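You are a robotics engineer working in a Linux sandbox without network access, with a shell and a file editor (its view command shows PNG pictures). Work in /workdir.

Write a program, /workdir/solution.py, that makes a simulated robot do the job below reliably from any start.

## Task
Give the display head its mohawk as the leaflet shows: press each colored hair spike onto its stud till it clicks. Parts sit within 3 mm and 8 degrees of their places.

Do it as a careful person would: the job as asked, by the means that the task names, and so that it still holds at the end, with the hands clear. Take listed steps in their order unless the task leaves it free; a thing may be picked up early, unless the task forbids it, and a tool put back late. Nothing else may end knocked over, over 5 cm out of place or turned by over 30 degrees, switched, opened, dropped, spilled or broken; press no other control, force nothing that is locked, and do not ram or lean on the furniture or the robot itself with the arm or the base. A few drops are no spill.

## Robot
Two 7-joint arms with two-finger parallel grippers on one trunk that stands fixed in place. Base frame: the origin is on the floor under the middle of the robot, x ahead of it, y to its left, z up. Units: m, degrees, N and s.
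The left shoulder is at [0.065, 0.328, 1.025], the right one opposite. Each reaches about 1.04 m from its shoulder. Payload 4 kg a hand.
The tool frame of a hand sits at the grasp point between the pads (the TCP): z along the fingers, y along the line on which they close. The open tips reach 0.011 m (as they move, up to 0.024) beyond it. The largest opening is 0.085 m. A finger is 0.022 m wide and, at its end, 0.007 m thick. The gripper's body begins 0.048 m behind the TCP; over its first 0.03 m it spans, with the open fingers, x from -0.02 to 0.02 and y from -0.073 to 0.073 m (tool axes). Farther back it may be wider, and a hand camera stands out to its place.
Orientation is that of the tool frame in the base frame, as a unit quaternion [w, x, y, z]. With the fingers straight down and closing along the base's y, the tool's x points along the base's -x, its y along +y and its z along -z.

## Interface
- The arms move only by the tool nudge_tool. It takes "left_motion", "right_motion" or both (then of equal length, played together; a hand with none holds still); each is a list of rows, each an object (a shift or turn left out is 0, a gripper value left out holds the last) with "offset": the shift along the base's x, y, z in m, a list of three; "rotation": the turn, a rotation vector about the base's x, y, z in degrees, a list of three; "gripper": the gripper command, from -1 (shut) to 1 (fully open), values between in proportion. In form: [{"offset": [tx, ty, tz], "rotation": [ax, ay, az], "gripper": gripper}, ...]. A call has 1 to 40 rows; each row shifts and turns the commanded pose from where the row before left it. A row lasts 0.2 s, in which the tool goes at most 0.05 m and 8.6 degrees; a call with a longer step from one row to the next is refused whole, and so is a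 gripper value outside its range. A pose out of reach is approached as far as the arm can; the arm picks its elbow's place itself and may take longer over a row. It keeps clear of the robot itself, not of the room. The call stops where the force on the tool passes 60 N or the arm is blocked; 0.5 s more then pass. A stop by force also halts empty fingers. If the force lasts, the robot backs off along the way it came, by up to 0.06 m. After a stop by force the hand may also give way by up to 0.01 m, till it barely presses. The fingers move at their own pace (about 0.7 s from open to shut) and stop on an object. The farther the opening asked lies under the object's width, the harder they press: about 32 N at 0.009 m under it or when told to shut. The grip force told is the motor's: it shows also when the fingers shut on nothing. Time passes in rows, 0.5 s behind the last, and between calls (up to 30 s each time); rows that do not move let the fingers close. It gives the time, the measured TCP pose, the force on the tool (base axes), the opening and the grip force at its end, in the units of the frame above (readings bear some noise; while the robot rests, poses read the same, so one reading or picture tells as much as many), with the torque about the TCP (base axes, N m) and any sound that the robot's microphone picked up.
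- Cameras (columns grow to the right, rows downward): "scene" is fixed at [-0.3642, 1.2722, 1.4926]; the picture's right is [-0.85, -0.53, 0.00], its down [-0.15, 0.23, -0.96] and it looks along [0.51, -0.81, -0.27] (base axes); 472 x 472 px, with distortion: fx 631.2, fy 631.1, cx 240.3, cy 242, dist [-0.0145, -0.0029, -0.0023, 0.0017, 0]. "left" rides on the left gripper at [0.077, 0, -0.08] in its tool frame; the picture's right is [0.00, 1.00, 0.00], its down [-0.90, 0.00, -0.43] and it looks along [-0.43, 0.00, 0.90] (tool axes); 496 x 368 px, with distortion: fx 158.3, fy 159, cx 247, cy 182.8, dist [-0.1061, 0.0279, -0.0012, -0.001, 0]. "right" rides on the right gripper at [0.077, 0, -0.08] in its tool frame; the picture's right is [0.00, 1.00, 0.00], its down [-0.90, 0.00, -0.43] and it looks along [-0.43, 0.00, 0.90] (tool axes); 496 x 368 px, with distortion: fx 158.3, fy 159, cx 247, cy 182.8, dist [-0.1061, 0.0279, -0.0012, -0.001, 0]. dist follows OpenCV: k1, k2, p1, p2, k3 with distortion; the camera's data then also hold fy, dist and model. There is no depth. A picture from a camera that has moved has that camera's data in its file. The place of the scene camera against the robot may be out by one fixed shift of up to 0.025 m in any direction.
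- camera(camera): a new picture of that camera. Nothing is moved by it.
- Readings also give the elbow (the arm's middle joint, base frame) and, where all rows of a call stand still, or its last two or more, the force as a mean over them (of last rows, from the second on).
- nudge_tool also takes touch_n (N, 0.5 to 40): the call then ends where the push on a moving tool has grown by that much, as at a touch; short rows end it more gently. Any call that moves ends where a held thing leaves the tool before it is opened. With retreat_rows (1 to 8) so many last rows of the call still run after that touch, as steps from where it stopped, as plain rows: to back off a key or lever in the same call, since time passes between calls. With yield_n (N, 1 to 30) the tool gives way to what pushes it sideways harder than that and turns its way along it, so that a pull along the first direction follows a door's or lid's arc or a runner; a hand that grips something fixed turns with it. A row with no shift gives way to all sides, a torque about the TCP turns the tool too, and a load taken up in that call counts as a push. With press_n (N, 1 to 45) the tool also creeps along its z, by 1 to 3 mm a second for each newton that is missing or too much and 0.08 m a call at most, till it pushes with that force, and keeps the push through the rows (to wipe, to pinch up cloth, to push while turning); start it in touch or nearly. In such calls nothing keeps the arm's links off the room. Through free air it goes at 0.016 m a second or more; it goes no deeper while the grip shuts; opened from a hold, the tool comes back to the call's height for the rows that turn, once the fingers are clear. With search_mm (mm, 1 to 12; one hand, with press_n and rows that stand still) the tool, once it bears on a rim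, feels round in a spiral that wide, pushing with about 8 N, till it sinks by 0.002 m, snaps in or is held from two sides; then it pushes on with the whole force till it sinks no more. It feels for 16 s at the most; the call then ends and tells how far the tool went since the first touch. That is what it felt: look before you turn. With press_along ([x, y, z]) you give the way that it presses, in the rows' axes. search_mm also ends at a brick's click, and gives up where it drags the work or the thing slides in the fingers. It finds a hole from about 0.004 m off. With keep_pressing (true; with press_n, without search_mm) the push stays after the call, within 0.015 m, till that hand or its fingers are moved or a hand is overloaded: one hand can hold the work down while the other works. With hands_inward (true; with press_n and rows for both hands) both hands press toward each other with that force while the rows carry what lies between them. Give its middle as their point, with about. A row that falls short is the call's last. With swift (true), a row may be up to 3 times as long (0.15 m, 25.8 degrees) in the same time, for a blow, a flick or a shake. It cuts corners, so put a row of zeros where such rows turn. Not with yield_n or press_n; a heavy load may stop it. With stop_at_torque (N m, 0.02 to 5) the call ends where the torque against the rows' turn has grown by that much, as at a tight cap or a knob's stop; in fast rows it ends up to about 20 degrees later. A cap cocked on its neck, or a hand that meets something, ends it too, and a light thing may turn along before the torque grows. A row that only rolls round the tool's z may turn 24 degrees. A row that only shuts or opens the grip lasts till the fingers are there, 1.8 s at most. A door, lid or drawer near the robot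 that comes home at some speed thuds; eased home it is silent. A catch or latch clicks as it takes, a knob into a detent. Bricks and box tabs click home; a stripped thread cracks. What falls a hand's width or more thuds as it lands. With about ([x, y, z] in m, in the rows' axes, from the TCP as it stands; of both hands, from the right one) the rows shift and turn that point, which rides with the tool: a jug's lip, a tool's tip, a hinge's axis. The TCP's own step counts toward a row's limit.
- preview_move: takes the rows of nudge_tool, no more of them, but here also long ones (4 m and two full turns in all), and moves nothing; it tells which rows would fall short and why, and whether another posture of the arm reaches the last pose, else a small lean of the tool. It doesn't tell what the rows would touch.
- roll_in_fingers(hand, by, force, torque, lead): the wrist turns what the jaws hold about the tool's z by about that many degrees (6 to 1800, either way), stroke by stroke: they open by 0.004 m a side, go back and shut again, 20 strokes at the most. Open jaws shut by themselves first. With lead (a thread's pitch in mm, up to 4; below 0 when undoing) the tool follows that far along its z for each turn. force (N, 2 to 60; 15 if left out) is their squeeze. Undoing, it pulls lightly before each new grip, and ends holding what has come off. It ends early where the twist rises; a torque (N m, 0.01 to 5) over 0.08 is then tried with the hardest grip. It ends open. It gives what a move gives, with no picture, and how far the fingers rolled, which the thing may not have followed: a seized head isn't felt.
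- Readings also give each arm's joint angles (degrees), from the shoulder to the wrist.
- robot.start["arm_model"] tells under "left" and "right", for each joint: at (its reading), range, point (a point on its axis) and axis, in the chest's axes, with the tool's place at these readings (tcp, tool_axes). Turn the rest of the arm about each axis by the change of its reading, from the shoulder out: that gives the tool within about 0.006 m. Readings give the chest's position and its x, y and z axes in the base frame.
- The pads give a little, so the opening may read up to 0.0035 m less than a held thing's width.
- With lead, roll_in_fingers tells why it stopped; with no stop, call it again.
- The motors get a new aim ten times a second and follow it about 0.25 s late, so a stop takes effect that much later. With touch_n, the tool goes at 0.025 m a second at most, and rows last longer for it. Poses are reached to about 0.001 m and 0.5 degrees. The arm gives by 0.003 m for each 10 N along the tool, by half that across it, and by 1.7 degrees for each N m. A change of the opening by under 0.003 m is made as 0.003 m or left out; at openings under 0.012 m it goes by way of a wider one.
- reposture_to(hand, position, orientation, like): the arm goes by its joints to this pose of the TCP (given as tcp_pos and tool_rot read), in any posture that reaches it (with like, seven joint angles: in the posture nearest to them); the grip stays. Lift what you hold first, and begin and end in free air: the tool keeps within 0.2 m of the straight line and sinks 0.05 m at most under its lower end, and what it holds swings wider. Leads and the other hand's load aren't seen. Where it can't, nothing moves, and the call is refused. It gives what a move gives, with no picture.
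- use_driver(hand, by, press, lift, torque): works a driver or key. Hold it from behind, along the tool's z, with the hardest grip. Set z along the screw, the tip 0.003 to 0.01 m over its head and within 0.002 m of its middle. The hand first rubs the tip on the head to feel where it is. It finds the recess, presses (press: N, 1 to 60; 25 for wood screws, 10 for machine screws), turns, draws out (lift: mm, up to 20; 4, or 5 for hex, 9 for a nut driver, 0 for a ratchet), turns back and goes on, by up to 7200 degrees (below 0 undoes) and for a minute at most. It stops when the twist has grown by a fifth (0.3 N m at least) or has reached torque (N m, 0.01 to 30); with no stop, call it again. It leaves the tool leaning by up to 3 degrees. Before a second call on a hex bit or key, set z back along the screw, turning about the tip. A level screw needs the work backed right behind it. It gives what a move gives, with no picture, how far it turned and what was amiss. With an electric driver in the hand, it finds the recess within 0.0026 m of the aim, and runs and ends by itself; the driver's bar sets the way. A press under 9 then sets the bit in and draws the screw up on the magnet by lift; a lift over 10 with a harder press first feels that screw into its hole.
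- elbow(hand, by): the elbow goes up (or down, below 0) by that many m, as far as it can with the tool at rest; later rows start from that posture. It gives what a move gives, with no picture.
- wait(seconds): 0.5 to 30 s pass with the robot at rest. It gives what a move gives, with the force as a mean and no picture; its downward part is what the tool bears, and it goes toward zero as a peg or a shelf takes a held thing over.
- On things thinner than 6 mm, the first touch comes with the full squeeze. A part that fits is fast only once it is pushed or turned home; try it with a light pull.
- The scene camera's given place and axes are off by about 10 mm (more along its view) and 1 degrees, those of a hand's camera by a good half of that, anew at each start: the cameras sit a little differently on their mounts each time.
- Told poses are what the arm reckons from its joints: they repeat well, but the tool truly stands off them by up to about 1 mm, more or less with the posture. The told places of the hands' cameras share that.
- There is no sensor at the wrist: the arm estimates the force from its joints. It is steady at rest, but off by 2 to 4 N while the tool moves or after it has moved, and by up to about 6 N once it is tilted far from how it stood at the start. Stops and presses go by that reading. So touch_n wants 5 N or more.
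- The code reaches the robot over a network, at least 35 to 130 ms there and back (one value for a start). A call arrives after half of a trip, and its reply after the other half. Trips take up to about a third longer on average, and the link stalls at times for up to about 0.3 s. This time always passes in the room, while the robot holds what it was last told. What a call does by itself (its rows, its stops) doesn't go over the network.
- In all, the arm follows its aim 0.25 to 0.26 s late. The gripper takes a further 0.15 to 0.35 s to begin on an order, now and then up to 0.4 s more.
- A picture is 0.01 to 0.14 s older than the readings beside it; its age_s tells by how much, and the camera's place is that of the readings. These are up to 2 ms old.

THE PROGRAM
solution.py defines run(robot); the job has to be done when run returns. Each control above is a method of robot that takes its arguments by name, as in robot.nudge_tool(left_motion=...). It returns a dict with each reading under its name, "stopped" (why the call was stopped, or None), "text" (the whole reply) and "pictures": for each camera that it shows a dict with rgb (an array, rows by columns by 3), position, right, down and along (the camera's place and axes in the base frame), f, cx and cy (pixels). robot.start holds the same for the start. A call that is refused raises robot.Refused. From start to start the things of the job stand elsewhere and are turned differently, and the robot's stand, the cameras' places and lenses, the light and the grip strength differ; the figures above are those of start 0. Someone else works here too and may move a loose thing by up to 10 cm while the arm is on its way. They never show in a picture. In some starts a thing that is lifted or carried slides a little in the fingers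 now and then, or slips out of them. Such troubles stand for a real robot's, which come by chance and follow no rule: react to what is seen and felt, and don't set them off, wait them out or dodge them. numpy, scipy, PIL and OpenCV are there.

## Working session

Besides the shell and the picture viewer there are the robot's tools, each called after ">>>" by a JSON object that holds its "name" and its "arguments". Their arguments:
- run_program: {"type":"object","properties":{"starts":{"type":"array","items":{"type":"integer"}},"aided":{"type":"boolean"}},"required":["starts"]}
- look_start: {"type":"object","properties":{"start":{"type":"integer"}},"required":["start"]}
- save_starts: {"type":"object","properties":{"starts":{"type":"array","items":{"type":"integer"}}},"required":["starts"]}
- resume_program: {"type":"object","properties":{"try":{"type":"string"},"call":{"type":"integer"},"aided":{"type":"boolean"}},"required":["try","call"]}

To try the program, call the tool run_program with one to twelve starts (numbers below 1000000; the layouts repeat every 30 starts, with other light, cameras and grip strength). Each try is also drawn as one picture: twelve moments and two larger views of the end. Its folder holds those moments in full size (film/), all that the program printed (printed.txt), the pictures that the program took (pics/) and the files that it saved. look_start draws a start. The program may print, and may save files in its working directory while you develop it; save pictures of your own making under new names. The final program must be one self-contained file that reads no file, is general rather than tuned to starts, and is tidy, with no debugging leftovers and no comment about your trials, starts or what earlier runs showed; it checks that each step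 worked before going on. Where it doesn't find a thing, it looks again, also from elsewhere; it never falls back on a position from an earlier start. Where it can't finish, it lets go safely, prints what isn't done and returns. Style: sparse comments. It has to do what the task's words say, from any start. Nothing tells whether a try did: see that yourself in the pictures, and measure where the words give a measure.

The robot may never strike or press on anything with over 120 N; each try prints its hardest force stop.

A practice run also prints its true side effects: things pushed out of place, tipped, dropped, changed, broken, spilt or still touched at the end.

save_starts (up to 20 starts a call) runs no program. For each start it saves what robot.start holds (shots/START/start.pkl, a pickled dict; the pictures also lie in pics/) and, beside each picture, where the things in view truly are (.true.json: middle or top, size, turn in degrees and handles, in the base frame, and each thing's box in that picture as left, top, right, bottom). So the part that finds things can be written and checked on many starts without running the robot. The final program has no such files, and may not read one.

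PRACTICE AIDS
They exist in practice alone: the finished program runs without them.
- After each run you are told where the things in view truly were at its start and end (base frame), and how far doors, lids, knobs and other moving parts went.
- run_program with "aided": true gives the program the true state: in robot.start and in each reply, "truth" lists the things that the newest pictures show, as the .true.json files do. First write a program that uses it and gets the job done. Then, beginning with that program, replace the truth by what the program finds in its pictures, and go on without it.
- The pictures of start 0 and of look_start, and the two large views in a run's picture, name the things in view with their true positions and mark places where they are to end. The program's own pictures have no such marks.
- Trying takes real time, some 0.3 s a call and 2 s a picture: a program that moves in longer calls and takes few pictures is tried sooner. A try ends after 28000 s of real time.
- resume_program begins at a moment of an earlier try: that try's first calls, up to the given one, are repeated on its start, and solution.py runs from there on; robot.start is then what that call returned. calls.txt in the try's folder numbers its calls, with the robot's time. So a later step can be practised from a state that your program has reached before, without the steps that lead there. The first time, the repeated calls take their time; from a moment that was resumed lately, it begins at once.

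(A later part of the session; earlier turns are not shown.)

View /workdir/tmp/a.png

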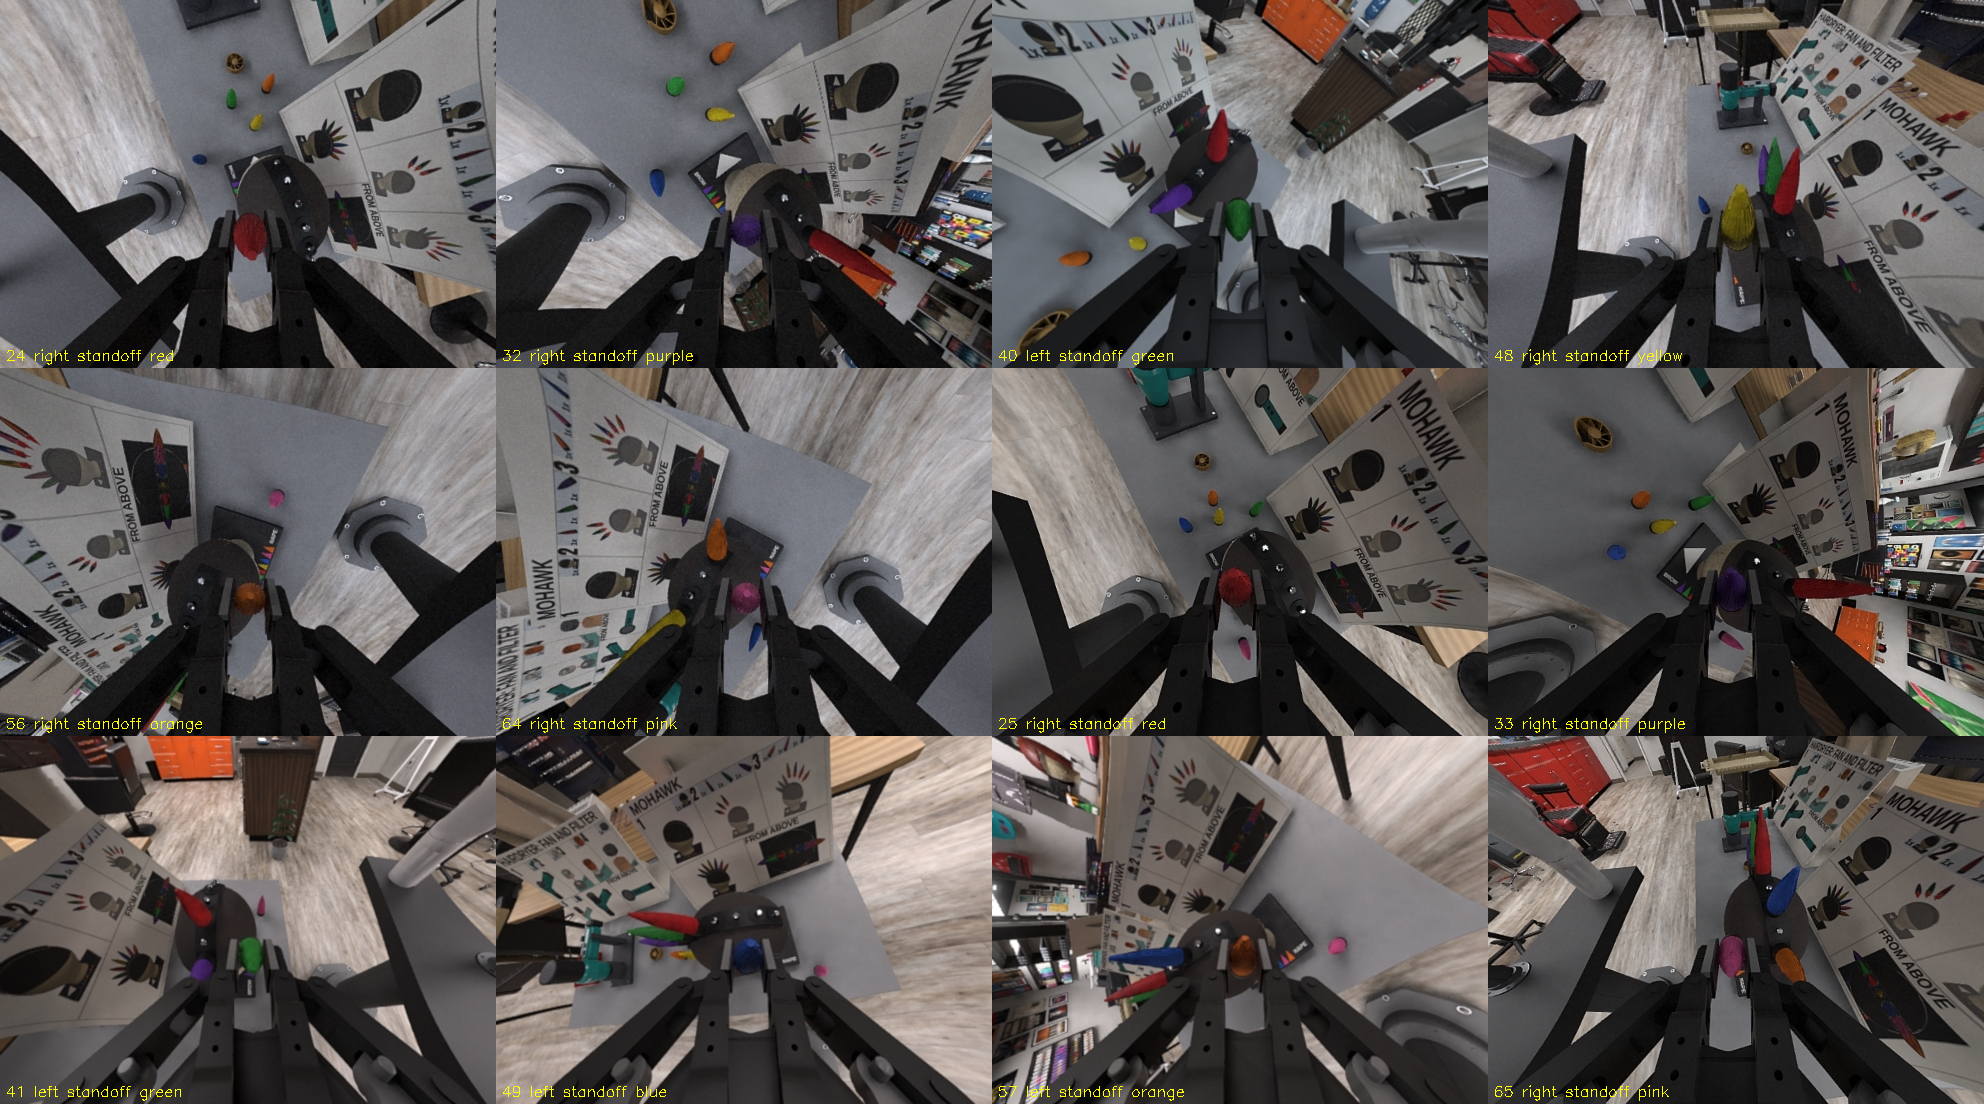

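View /workdir/tmp/b.png

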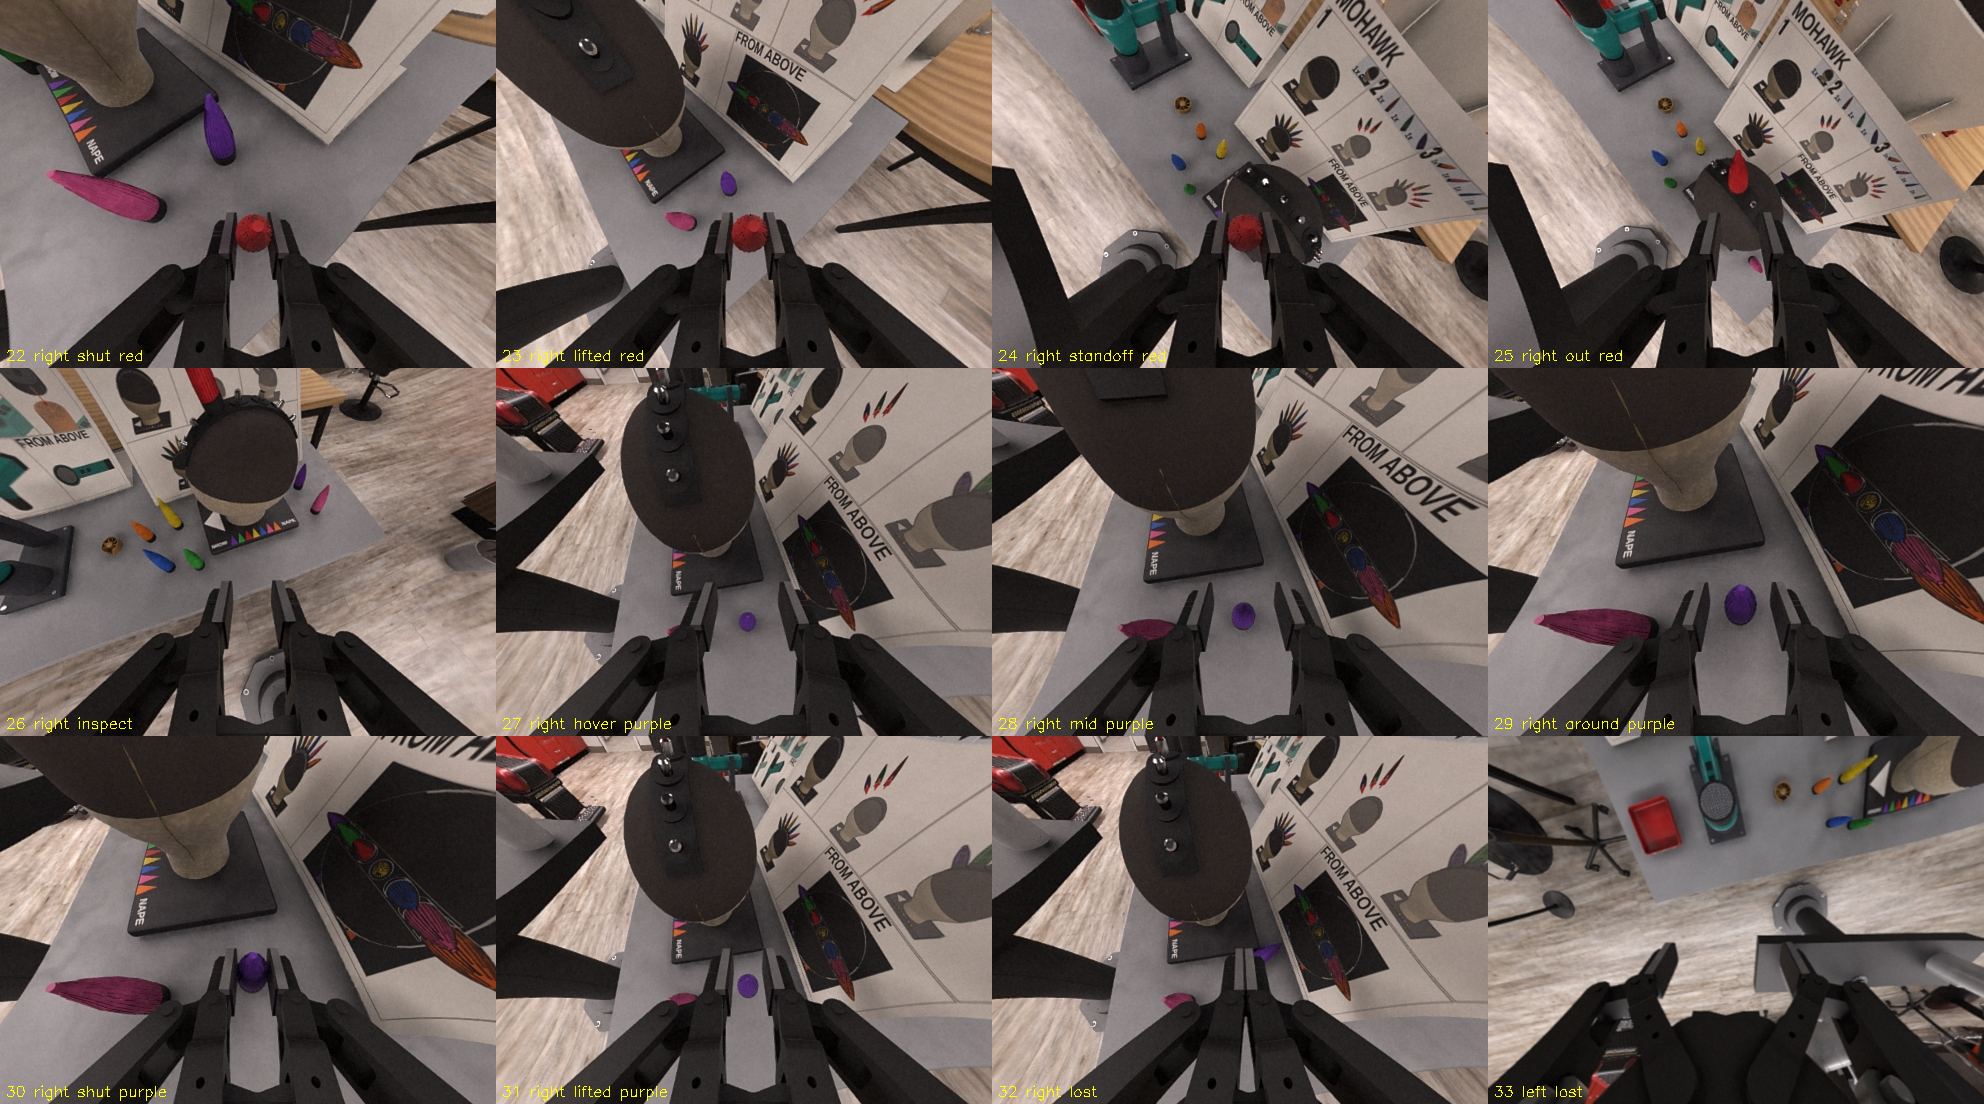

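```bash
cd /workdir && ls && wc -l parts/* dev/* && cat parts/0_top.py parts/1_arm.py parts/2_world.py
```

```text
ba.py
dbg.py
dev
fithead.py
geo.py
h2.py
harness.py
iktest.py
kin.py
lg.py
mont.py
p_arm.py
parts
pics
rect.py
runs
shots
simplan.py
solution.py
start0
tab.py
tmp
   67 parts/0_top.py
   90 parts/1_arm.py
  123 parts/2_world.py
  199 parts/3_plan.py
   80 parts/4_bot.py
   48 dev/9_log.py
  115 dev/job_aided.py
   25 dev/survey_test.py
   16 dev/t.py
  763 total
"""Press the seven hair spikes onto the display head's studs, in the steps of the leaflet."""
import collections
import functools
import itertools

import cv2
import numpy as np
from scipy import ndimage, optimize
from scipy.sparse import csgraph
from scipy.spatial import distance
from scipy.spatial.transform import Rotation as Rot

UP = np.array([0.0, 0.0, 1.0])
SIDE = {"left": 1, "right": -1}
OTHER = {"left": "right", "right": "left"}
CAMERA = np.array([0.077, 0.0, -0.08])

# The leaflet: the colours from brow to nape, and its two steps with spikes.
COLOURS = ("purple", "green", "red", "yellow", "blue", "pink", "orange")
STEPS = (COLOURS[:3], COLOURS[3:])
LENGTH = dict(zip(COLOURS, (0.070, 0.082, 0.092, 0.096, 0.092, 0.082, 0.070)))
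COLLAR = 0.010

# The head's frame: origin under its middle, x away from the colour key, y to the brow.
TABLE = 0.74
PLINTH = np.array([0.075, 0.100, 0.016])
SKULL = np.array([0.075, 0.091, 0.091])
SKULL_Z = 0.1283
SEAT_RADIUS = 0.0945
STUD_PITCH = np.radians(17)


def unit(v):
    v = np.asarray(v, float)
    return v / np.maximum(np.linalg.norm(v, axis=-1, keepdims=True), 1e-12)


def norm(v):
    return np.linalg.norm(v, axis=-1)


def spike_radius(colour, height):
    part = (np.asarray(height) - COLLAR) / (LENGTH[colour] - COLLAR)
    return np.interp(part, [0, 0.12, 0.25, 0.37, 0.49, 0.61, 0.73, 0.85, 1],
                     [0.0116, 0.0117, 0.0114, 0.0108, 0.0099, 0.0085, 0.0066, 0.0044, 0.0015])


def tool_frame(axis, back, lean):
    """The tool leaning from axis towards back by lean degrees, closing across both, camera on top."""
    back = unit(back - axis * np.sum(back * axis, -1, keepdims=True))
    c, s = np.cos(np.radians(lean))[..., None], np.sin(np.radians(lean))[..., None]
    x, z = s * axis - c * back, -c * axis - s * back
    return np.stack([x, np.cross(z, x), z], -1)


def grip_pose(grasp, foot, axis, back):
    """A grasp is the tool's lean, the height at which it crosses the spike, and the TCP's way to there."""
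    lean, height, ahead = np.transpose(grasp)
    R = tool_frame(axis, back, lean)
    return foot + height[..., None] * axis - ahead[..., None] * R[..., 2], R


def held_pose(grasp):
    """Foot and axis of a spike in the tool frame."""
    lean, height, ahead = np.transpose(grasp)
    axis = np.stack([np.sin(np.radians(lean)), 0 * lean, -np.cos(np.radians(lean))], -1)
    return ahead[..., None] * UP - height[..., None] * axis, axis
def turn(axis, angle):
    cross = np.cross(np.eye(3), axis)
    angle = np.asarray(angle)[..., None, None]
    return np.eye(3) + np.sin(angle) * cross + (1 - np.cos(angle)) * (cross @ cross)


def dislike(gap, scale):
    return np.where(gap > 0, np.exp(-np.abs(gap) / scale), np.inf)


def zyz(R, sign):
    return np.stack([np.arctan2(sign * R[:, 1, 2], sign * R[:, 0, 2]),
                     sign * np.arccos(np.clip(R[:, 2, 2], -1, 1)),
                     np.arctan2(sign * R[:, 2, 1], -sign * R[:, 2, 0])], 1)


class Arm:
    """Kinematics of one arm, for many postures at once."""

    def __init__(self, start, hand):
        model = start["arm_model"][hand]
        chest, origin = np.array(start["chest axes"]).T, np.array(start["chest position"])
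        self.limits = np.radians(model["range"])
        self.points = np.array(model["point"]) @ chest.T + origin
        self.axes = unit(np.array(model["axis"]) @ chest.T)
        self.tcp = chest @ model["tcp"] + origin
        self.rot = Rot.from_matrix(chest @ np.array(model["tool_axes"]).T).as_matrix()
        upright = self.forward(-np.radians(model["at"])[None])
        self.tcp, self.rot, self.points, self.axes = (a[0] for a in upright)
        z = self.points[:, 2]
        self.shoulder = np.r_[self.points[0, :2], z[1]]
        self.upper, self.fore, self.hand = z[3] - z[1], z[5] - z[3], self.tcp[2] - z[5]
        self.signs = np.sign(self.axes.sum(1))

    def forward(self, q):
        R, t = np.tile(np.eye(3), (len(q), 1, 1)), np.zeros((len(q), 3))
        points, axes = [], []
        for point, axis, angle in zip(self.points, self.axes, q.T):
            points.append(R @ point + t)
            axes.append(R @ axis)
            R = R @ turn(axis, angle)
            t = points[-1] - R @ point
        return R @ self.tcp + t, R @ self.rot, np.stack(points, 1), np.stack(axes, 1)

    def track(self, q, p, R, steps=3):
        """The postures next to q that reach the poses, and how far they miss."""
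        for step in range(steps + 1):
            p0, R0, points, axes = self.forward(q)
            miss = np.c_[p - p0, Rot.from_matrix(R @ R0.transpose(0, 2, 1)).as_rotvec()]
            if step < steps:
                J = np.concatenate([np.cross(axes, p0[:, None] - points), axes], 2)
                gain = np.linalg.solve(J.transpose(0, 2, 1) @ J + 1e-5 * np.eye(6), miss[..., None])
                q = q + np.clip((J @ gain)[..., 0], -0.3, 0.3)
        return q, norm(miss)

    def inverse(self, p, R, swivel, wrist):
        """Postures with the elbow swung from straight up by swivel and the wrist bent to one side."""
        line = p - self.hand * R[:, :, 2] - self.shoulder
        d = norm(line)
        n = unit(line)
        above = unit(UP - n * n[:, 2:])
        out = np.cos(swivel)[:, None] * above + np.sin(swivel)[:, None] * np.cross(n, above)
        cos = np.clip((d * d + self.upper ** 2 - self.fore ** 2) / (2 * d * self.upper), -1, 1)
        upper = cos[:, None] * n + np.sqrt(1 - cos * cos)[:, None] * out
        hinge = np.cross(out, n)
        bend = np.arccos(np.clip((d * d - self.upper ** 2 - self.fore ** 2) / (2 * self.upper * self.fore), -1, 1))
        frame = np.stack([np.cross(hinge, upper), hinge, upper], 2)
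        rest = (frame @ turn([0, 1, 0], bend)).transpose(0, 2, 1) @ R @ self.rot.T
        shoulder = np.where(upper[:, 0] > -0.5 * np.abs(upper[:, 1]), 1, -1)
        q = np.c_[zyz(frame, shoulder), bend, zyz(rest, wrist)] * self.signs
        return self.track(q, p, R)

    def postures(self, p, R):
        """Many postures for each pose: which pose, the joint angles and how awkward they are."""
        stretch = norm(p - self.hand * R[:, :, 2] - self.shoulder) / (self.upper + self.fore)
        which, swivel, wrist = (a.ravel() for a in np.meshgrid(
            np.flatnonzero((stretch > 0.3) & (stretch < 1)), np.radians(np.arange(-75, 76, 25)), [1, -1]))
        q, miss = self.inverse(p[which], R[which], swivel, wrist)
        cost = 0.2 * swivel ** 2 + self.strain(q)
        good = (miss < 1e-3) & np.isfinite(cost)
        return which[good], q[good], cost[good]

    def margin(self, q):
        return np.minimum(q - self.limits[:, 0], self.limits[:, 1] - q).min(1)

    def strain(self, q):
        straight = np.exp(-np.abs(q[:, 3]) / 0.3) * 2 + np.exp(-np.abs(q[:, 5]) / 0.25) * 0.5
        return straight + dislike(self.margin(q) - 0.06, 0.15)


def hand_balls(opening):
    """The gripper, its camera and the wrist as balls (x, y, z, radius) in the tool frame."""
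    y = 500 * opening
    tip = np.sqrt(57.5 ** 2 - (y - 5.5) ** 2) - 33
    half = [(x, y + 3.5, tip - z, 4.5) for x in (-7.5, 0, 7.5) for z in (3.5, 11, 18, 26, 34)]
    half += [(x, y + 9, tip - z, 4.5) for x in (-3, 3) for z in (10, 17, 24, 31)]
    half += [(-7, y + 7, tip - 43, 10), (7, y + 7, tip - 43, 10), (0, y + 20, tip - 46, 12)]
    for t in (0.25, 0.5, 0.75):
        half += [(x, y + 7 + t * (6 - y), tip - 44 - t * (33 + tip), 11) for x in (-11, 11)]
    for t in (0.1, 0.4, 0.7, 1):
        half.append((0, y + 26 + t * (32 - 0.9 * y), tip - 50 - 42 * t, 13))
    half += [(0, 16, -70, 25), (0, 38, -82, 17), (-42, 8, -97, 23), (-42, 8, -115, 23), (52, 28, -152, 29)]
    middle = [(0, 0, z, r) for z, r in ((-105, 45), (-135, 45), (-170, 46), (-205, 46), (-240, 48),
                                        (-275, 54), (-310, 62))]
    middle += [(83, 0, -100, 29), (52, 0, -112, 19), (52, 0, -152, 29)]
    return np.array(half + [(x, -y, z, r) for x, y, z, r in half] + middle) / 1000


def spike_balls(colour, foot, axis):
    heights = np.linspace(0.008, LENGTH[colour] - 0.002, 9)
    return np.c_[foot + heights[:, None] * axis, spike_radius(colour, heights) + 0.001]


def carry(balls, p, R):
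    return p[:, None] + balls[:, :3] @ R.transpose(0, 2, 1)


def link_balls(points):
    """Forearm and upper arm, from the joints' points."""
    t = np.array([0.25, 0.5, 0.75, 1.0])[:, None]
    wrist, elbow, shoulder = points[:, 5:6], points[:, 3:4], points[:, 1:2]
    return np.concatenate([wrist + t * (elbow - wrist), elbow + t[:3] * (shoulder - elbow)], 1), np.full(7, 0.06)


def box_distance(X, middle, half):
    d = np.abs(X - middle) - half
    return norm(np.maximum(d, 0)) + np.minimum(d.max(-1), 0)


def spike_distance(X, colour, foot, axis):
    height = (X - foot) @ axis
    inside = np.clip(height, 0, LENGTH[colour])
    aside = norm(X - foot - height[..., None] * axis) - spike_radius(colour, inside)
    return np.where(height == inside, aside, np.hypot(np.maximum(aside, 0), height - inside))


def trunk_distance(X):
    mirrored = np.stack([X[..., 0], np.abs(X[..., 1]), X[..., 2]], -1)
    return np.min([box_distance(X, [-0.07, 0, 1.1], [0.04, 0.04, 0.5]),
                   box_distance(X, [-0.02, 0, 1.51], [0.08, 0.12, 0.08]),
                   box_distance(X, [0.05, 0, 0.70], [0.14, 0.49, 0.06]),
                   box_distance(mirrored, [0.06, 0.33, 0.85], [0.03, 0.03, 0.12]) - 0.03], 0)


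class Head:
    def __init__(self, pose):
        self.pose = np.array(pose, float)
        self.origin, self.rot = self.pose[:3], turn(UP, self.pose[3])

    def place(self, X):
        return self.origin + np.asarray(X) @ self.rot.T

    def local(self, X):
        return (X - self.origin) @ self.rot

    def seat(self, colour):
        angle = (3 - COLOURS.index(colour)) * STUD_PITCH
        axis = self.rot @ [0, np.sin(angle), np.cos(angle)]
        return self.origin + SKULL_Z * UP + SEAT_RADIUS * axis, axis

    def distance(self, X):
        X = self.local(X)
        size = SKULL + 0.004
        d = X - SKULL_Z * UP
        r = np.maximum(norm(d / size), 1e-6)
        skull = r * (r - 1) / np.maximum(norm(d / size ** 2), 1e-6)
        return np.minimum(skull, box_distance(X, PLINTH[2] / 2 * UP, PLINTH * [1, 1, 0.5]))


class Clutter:
    """Distance to whatever else stands on the table, from a map of heights."""
    CORNER, CELL, SHAPE = np.array([0.2, -0.9, TABLE]), 0.01, (110, 180, 60)

    def __init__(self, heights):
        self.heights = heights
        filled = np.arange(self.SHAPE[2]) * self.CELL < heights[..., None]
        filled[-1, :, 0] = True
        self.field = (ndimage.distance_transform_edt(~filled) - ndimage.distance_transform_edt(filled)) * self.CELL

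    @classmethod
    def cells(cls):
        return cls.CORNER + np.stack([*np.indices(cls.SHAPE[:2]), np.zeros(cls.SHAPE[:2])], -1) * cls.CELL

    def distance(self, X):
        index = np.moveaxis((X - self.CORNER) / self.CELL, -1, 0)
        return ndimage.map_coordinates(self.field, index, order=1, mode="nearest") - self.CELL / 2


class World:
    """What is known of the table. Until the head is found, all over it is taken as filled."""

    def __init__(self):
        self.head = None
        self.loose = {}
        self.placed = set()
        self.clutter = Clutter(np.where(Clutter.cells()[..., 0] > 0.4, 0.27, 0))

    @property
    def table(self):
        return self.head.origin[2] if self.head else TABLE

    def spikes(self):
        return {**self.loose, **{colour: self.head.seat(colour) for colour in self.placed}}

    def fixed_distance(self, X):
        d = np.minimum(X[..., 2] - self.table, self.clutter.distance(X))
        return np.minimum(d, self.head.distance(X)) if self.head else d

    def distance(self, X):
        return np.min([self.fixed_distance(X)] + [spike_distance(X, colour, *pose)
                                                  for colour, pose in self.spikes().items()], 0)
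```

```bash
cd /workdir && cat parts/3_plan.py parts/4_bot.py
```

```text
GRASPS = np.array([(lean, height, 0.012) for lean in (25, 35, 45, 55, 65) for height in (0.030, 0.038, 0.046)])
FINGERTIP_GRASPS = np.array([(lean, height, 0.020) for lean in (62, 72) for height in (0.030, 0.038)])
PICK_OPENING, RELEASE_OPENING = 0.044, 0.028
HOVER, GAP, RETREAT, SPRING = 0.11, 0.015, 0.085, 0.035

Way = collections.namedtuple("Way", "hand grasp back q")


def standoff(head, axis):
    return 0.04 * axis - 0.06 * head.rot[:, 0]


class Ways:
    """Every grasp, side and posture in which a hand can visit a spike's place on the table or its seat."""

    def __init__(self, planner, hand, colour, grasps, place=None):
        world, arm = planner.world, planner.arms[hand]
        self.hand, self.grasps = hand, grasps
        foot, axis = place or world.head.seat(colour)
        first = UP if abs(axis[2]) < 0.5 else world.head.rot[:, 0]
        backs = turn(axis, np.radians(np.arange(0, 360, 10))) @ first
        grasp, back = np.indices((len(grasps), len(backs))).reshape(2, -1)
        p, R = grip_pose(grasps[grasp], foot, axis, backs[back])
        if place:
            path = np.array([p + part * HOVER * UP for part in (1, 0.7, 0.45, 0.2, 0)])
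            stops, opening, self.scale = path[::2], PICK_OPENING, 0.008
        else:
            entry, over, out = p + standoff(world.head, axis), p + GAP * axis, p - RETREAT * R[:, :, 2]
            path = [entry, (entry + 2 * over) / 3, over, p, 0.8 * p + 0.2 * out, (p + out) / 2, out]
            stops, opening, self.scale = [entry, over, p - SPRING * axis, out], RELEASE_OPENING, 0.003
        balls = hand_balls(opening)
        radius = np.tile(balls[:, 3] + np.where(balls[:, 2] < -0.03, 0.008, 0), len(path))
        X = np.concatenate([carry(balls, stop, R) for stop in path], 1)
        room = dislike((world.fixed_distance(X) - radius).min(1), self.scale)
        palm = balls[balls[:, 2] < -0.045]
        room += dislike(np.array([(spike_distance(palm[:, :3], colour, *held_pose(g)) - palm[:, 3]).min() - 0.004
                                  for g in grasps]), 0.003)[grasp]
        free = np.flatnonzero(np.isfinite(room))
        others = [other for other in COLOURS if other != colour]
        self.loose_gaps, self.seat_gaps = (
            {other: (spike_distance(X[free], other, *poses[other]) - radius).min(1) for other in others if other in poses}
            for poses in (world.loose, {other: world.head.seat(other) for other in others}))
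        self.pose, self.q, cost = arm.postures(stops[0][free], R[free])
        which, q = free[self.pose], self.q
        for stop in stops:
            last, (q, miss) = q, arm.track(q, stop[which], R[which])
            cost += 0.4 * arm.strain(q) + 0.3 * norm(q - last) ** 2 + np.where(miss < 2e-3, 0, np.inf)
            cost += 0.5 * dislike(planner.link_gap(hand, q) - 0.015, 0.02)
        self.grasp, self.back = grasp[which], backs[back[which]]
        self.base = cost + room[which]

    def cost(self, placed):
        gaps = [gap for other, gap in self.seat_gaps.items() if other in placed]
        gaps += [gap for other, gap in self.loose_gaps.items() if other not in placed]
        return self.base + sum(2 * dislike(gap[self.pose], self.scale) for gap in gaps)

    def least(self, placed):
        least = np.full(len(self.grasps), np.inf)
        np.minimum.at(least, self.grasp, self.cost(placed))
        return least

    def way(self, i):
        return Way(self.hand, self.grasps[self.grasp[i]], self.back[i], self.q[i])


class Planner:
    def __init__(self, start, world):
        self.world = world
        self.arms = {hand: Arm(start, hand) for hand in SIDE}
        self.parked = {}
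        self.random = np.random.default_rng(0)
        for hand, side in SIDE.items():
            _, q, cost = self.arms[hand].postures(np.array([[0.40, 0.56 * side, 1.12]]), tool_frame(UP, [-1, 0, 0], 0)[None])
            self.parked[hand] = q[cost.argmin()]

    def arm_balls(self, hand, q):
        p, R, points, _ = self.arms[hand].forward(q[None])
        balls = hand_balls(0.085)
        balls = balls[balls[:, 3] > 0.012]
        links, radius = link_balls(points)
        return np.r_[carry(balls, p, R)[0], links[0], points[0, 1:2]], np.r_[balls[:, 3] + 0.02, radius, 0.07]

    def link_gap(self, hand, q):
        X, radius = link_balls(self.arms[hand].forward(q)[2])
        return (np.minimum(self.world.distance(X), trunk_distance(X)) - radius).min(1)

    def gap(self, hand, q, balls, other):
        """The least distance of arm, hand and load to the things, the trunk and the other arm."""
        p, R, points, _ = self.arms[hand].forward(q)
        links, link_radius = link_balls(points)
        X, radius = np.concatenate([carry(balls, p, R), links], 1), np.r_[balls[:, 3], link_radius]
        gap = np.minimum(self.world.distance(X), trunk_distance(X) - 0.02) - radius
        big = radius > 0.012
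        centres, sizes = self.arm_balls(OTHER[hand], other)
        to_other = norm(X[:, big, None] - centres) - radius[big, None] - sizes - 0.02
        to_shoulder = norm(X[:, :len(balls)] - self.arms[hand].shoulder) - balls[:, 3] - 0.09
        return np.min([gap.min(1), to_other.min((1, 2)), to_shoulder.min(1)], 0)

    def route(self, hand, start, goal, balls, other):
        """Postures, a short hop apart, that lead clear of everything from start to goal."""
        arm, random = self.arms[hand], self.random
        nodes = np.array([start, goal])
        gaps, line = self.gap(hand, nodes, balls, other), arm.forward(nodes)[0]
        need = min(0.02, gaps.min() - 0.004)

        @functools.cache
        def free(i, j):
            between = np.linspace(nodes[i], nodes[j], 4 + int(hop[i, j] / 0.04 + way[i, j] / 0.012))
            return hop[i, j] < 0.9 and self.gap(hand, between, balls, other).min() > need

        for spread in (0.15, 0.3, 0.5, 0.7, 1.0):
            t, wild = random.uniform(size=(400, 1)), spread * random.uniform(size=(400, 1))
            q = start + t * (goal - start) + wild * random.normal(size=(400, 7))
            p = line[0] + t * (line[1] - line[0]) + 0.25 * wild * random.normal(size=(400, 3))
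            p[:, 2] += random.uniform(0, 0.12 + 0.2 * spread, 400)
            q[80:] = arm.track(q, p, arm.forward(q)[1], 5)[0][80:]
            q = q[arm.margin(q) > 0.05]
            gap = self.gap(hand, q, balls, other)
            nodes, gaps = np.r_[nodes, q[gap > need]], np.r_[gaps, gap[gap > need]]
            p = arm.forward(nodes)[0]
            hop, way = distance.cdist(nodes, nodes, "chebyshev"), distance.cdist(p, p)
            daring = np.maximum(way + 0.05 * hop - 1.5 * (gaps[:, None] + gaps), 0)
            cost = (0.1 + distance.cdist(nodes, nodes) + 8 * way + 30 * daring) * (hop < 0.9)
            for _ in range(60):
                before = csgraph.dijkstra(cost, indices=1, return_predecessors=True)[1]
                if before[0] < 0:
                    break
                path = [0]
                while path[-1] != 1:
                    path.append(before[path[-1]])
                blocked = [(i, j) for i, j in zip(path, path[1:]) if not free(i, j)]
                if not blocked:
                    short = [0]
                    while short[-1] != 1:
                        rest = path[path.index(short[-1]) + 1:]
                        short.append(next(j for j in rest[::-1] if j == rest[0] or (
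                            way[short[-1], j] < 0.25 and free(short[-1], j))))
                    return nodes[short[1:]]
                for i, j in blocked:
                    cost[i, j] = cost[j, i] = 0
        return None

    def viewpoint(self, hand, target, azimuth, elevation, distance, roll, now):
        """A free posture in which the hand's camera sees the target, above the fingers, from about there."""
        jitter = self.random.normal(size=(60, 4)) * np.linspace(0, 1, 60)[:, None]
        a, e, r = np.radians([azimuth * SIDE[hand], elevation, roll * SIDE[hand]] + jitter[:, :3] * [25, 15, 35]).T
        along = np.c_[np.cos(a) * np.cos(e), -np.sin(a) * np.cos(e), -np.sin(e)]
        eye = target - along * (distance * np.exp(0.2 * jitter[:, 3:]))
        right = unit(np.cross(along, UP))
        R = np.stack([-np.cross(along, right), right, along], 2) @ turn(UP, r) @ turn([0, 1, 0], np.radians(10))
        which, q, cost = self.arms[hand].postures(eye - R @ CAMERA, R)
        cost += 0.6 * norm(jitter[which]) ** 2 + 0.1 * norm(q - now)
        q, cost = q[cost.argsort()[:200]], np.sort(cost)[:200]
        cost += dislike(self.gap(hand, q, hand_balls(0.085), self.parked[OTHER[hand]]) - 0.025, 0.02)
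        return q[cost.argmin()] if np.isfinite(cost).any() else None

    def best_pair(self, picks, drops, now):
        """The cheapest way to take a spike together with a way to put it, by one hand and grasp."""
        best = np.inf, None, None
        for pick, drop in zip(picks, drops):
            take = pick.cost(self.world.placed) + grasp_cost(pick.grasps)[pick.grasp] + 0.03 * norm(pick.q - now[pick.hand])
            put = drop.cost(self.world.placed)
            i, j = np.flatnonzero(np.isfinite(take)), np.flatnonzero(np.isfinite(put))
            i, j = i[take[i].argsort()[:600]], j[put[j].argsort()[:600]]
            cost = take[i, None] + put[j] + 0.15 * norm(pick.q[i, None] - drop.q[j])
            cost[pick.grasp[i, None] != drop.grasp[j]] = np.inf
            if cost.size and cost.min() < best[0]:
                a, b = np.unravel_index(cost.argmin(), cost.shape)
                best = cost.min(), pick.way(i[a]), drop.way(j[b])
        return best

    def choices(self, colour, place):
        grasps = GRASPS if place[1][2] > 0.9 else FINGERTIP_GRASPS
        return [[Ways(self, hand, colour, grasps, at) for hand in SIDE] for at in (place, None)]

    def next_move(self, todo, now):
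        """Which spike of this step to take next, and how, so that the others can still follow."""
        world = self.world
        choices = {colour: self.choices(colour, world.loose[colour]) for colour in todo}

        @functools.cache
        def price(colour, placed):
            direct = min((pick.least(placed) + seat.least(placed) + grasp_cost(pick.grasps)).min()
                         for pick, seat in zip(*choices[colour]))
            take, put = (min(ways.least(placed).min() for ways in both) for both in choices[colour])
            return min(direct, take + put + 10, 100)

        def total(order):
            return sum(price(colour, frozenset(world.placed.union(order[:i]))) for i, colour in enumerate(order))

        order = min(itertools.permutations(todo), key=total)
        print('   order', order, [round(float(price(c, frozenset(world.placed.union(order[:i])))), 2) for i, c in enumerate(order)])  # DEV
        return order[0], *self.best_pair(*choices[order[0]], now)[1:]


def grasp_cost(grasps):
    return ((grasps[:, 0] - 42) / 25) ** 2 * 0.5 + (grasps[:, 1] - 0.03) * 30


class Setback(Exception):
    """Something is not as planned: look again and plan anew."""


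class Bot:
    def __init__(self, robot, planner):
        self.robot, self.planner, self.state = robot, planner, robot.start
        self.load = {}

    def q(self, hand):
        return np.radians(self.state[hand + "_joint angles"])

    def pose(self, hand):
        rot = Rot.from_quat(np.roll(self.state[hand + "_tool_rot"], -1))
        return np.array(self.state[hand + "_tcp_pos"]), rot.as_matrix()

    def width(self, hand):
        return self.state[hand + "_grip_width"]

    def force(self, hand):
        return np.array(self.state.get(hand + "_mean force", self.state[hand + "_ft_force"]))

    def holding(self, hand):
        return 0.014 < self.width(hand) < 0.026

    def balls(self, hand):
        balls = hand_balls(min(self.width(hand), 0.085))
        if hand in self.load:
            colour, grasp = self.load[hand]
            balls = np.r_[balls, spike_balls(colour, *held_pose(grasp))]
        return balls

    def rows(self, hand, rows, **options):
        self.state = self.robot.nudge_tool(**{hand + "_motion": rows}, **options)
        return self.state["stopped"]

    def grip(self, hand, opening):
        self.rows(hand, [{"gripper": opening / 0.0425 - 1}])

    def shift(self, hand, offset, step=0.02, rotation=np.zeros(3), rest=0, **options):
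        n = int(np.clip(np.ceil(max(norm(offset) / step, norm(rotation) / 6)), 1, 40 - rest))
        row = {"offset": (offset / n).tolist(), "rotation": (rotation / n).tolist()}
        return self.rows(hand, [row] * n + [{}] * rest, **options)

    def glide(self, hand, p, R, step=0.02, **options):
        p0, R0 = self.pose(hand)
        return self.shift(hand, p - p0, step, Rot.from_matrix(R @ R0.T).as_rotvec(degrees=True), **options)

    def settle(self, hand, p, R):
        for _ in range(3):
            if norm(self.pose(hand)[0] - p) < 0.0006:
                break
            self.glide(hand, p, R, rest=1)

    def travel(self, hand, goal):
        for _ in range(4):
            route = self.planner.route(hand, self.q(hand), goal, self.balls(hand), self.q(OTHER[hand]))
            if route is None:
                break
            try:
                for q, p, R in zip(route, *self.planner.arms[hand].forward(route)[:2]):
                    self.state = self.robot.reposture_to(
                        hand=hand, position=p.tolist(), like=np.degrees(q).tolist(),
                        orientation=np.roll(Rot.from_matrix(R).as_quat(), 1).tolist())
                    if np.abs(self.q(hand) - q).max() > 0.1 and abs(q[1]) > 0.15: print('   POSTURE OFF', np.degrees(self.q(hand) - q).round(), np.degrees(q).round())  # DEV
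                    if hand in self.load and not self.holding(hand):
                        raise Setback("the spike slipped out")
                    if self.state["stopped"]:
                        raise Setback(self.state["stopped"])
                return
            except self.robot.Refused as refusal:
                print('   REFUSED', refusal, np.degrees(self.q(hand)).round(), np.degrees(q).round())  # DEV
                continue
        raise Setback(f"no free way for the {hand} arm")

    def park(self, hand):
        if np.abs(self.q(hand) - self.planner.parked[hand]).max() > 0.1:
            self.travel(hand, self.planner.parked[hand])
```

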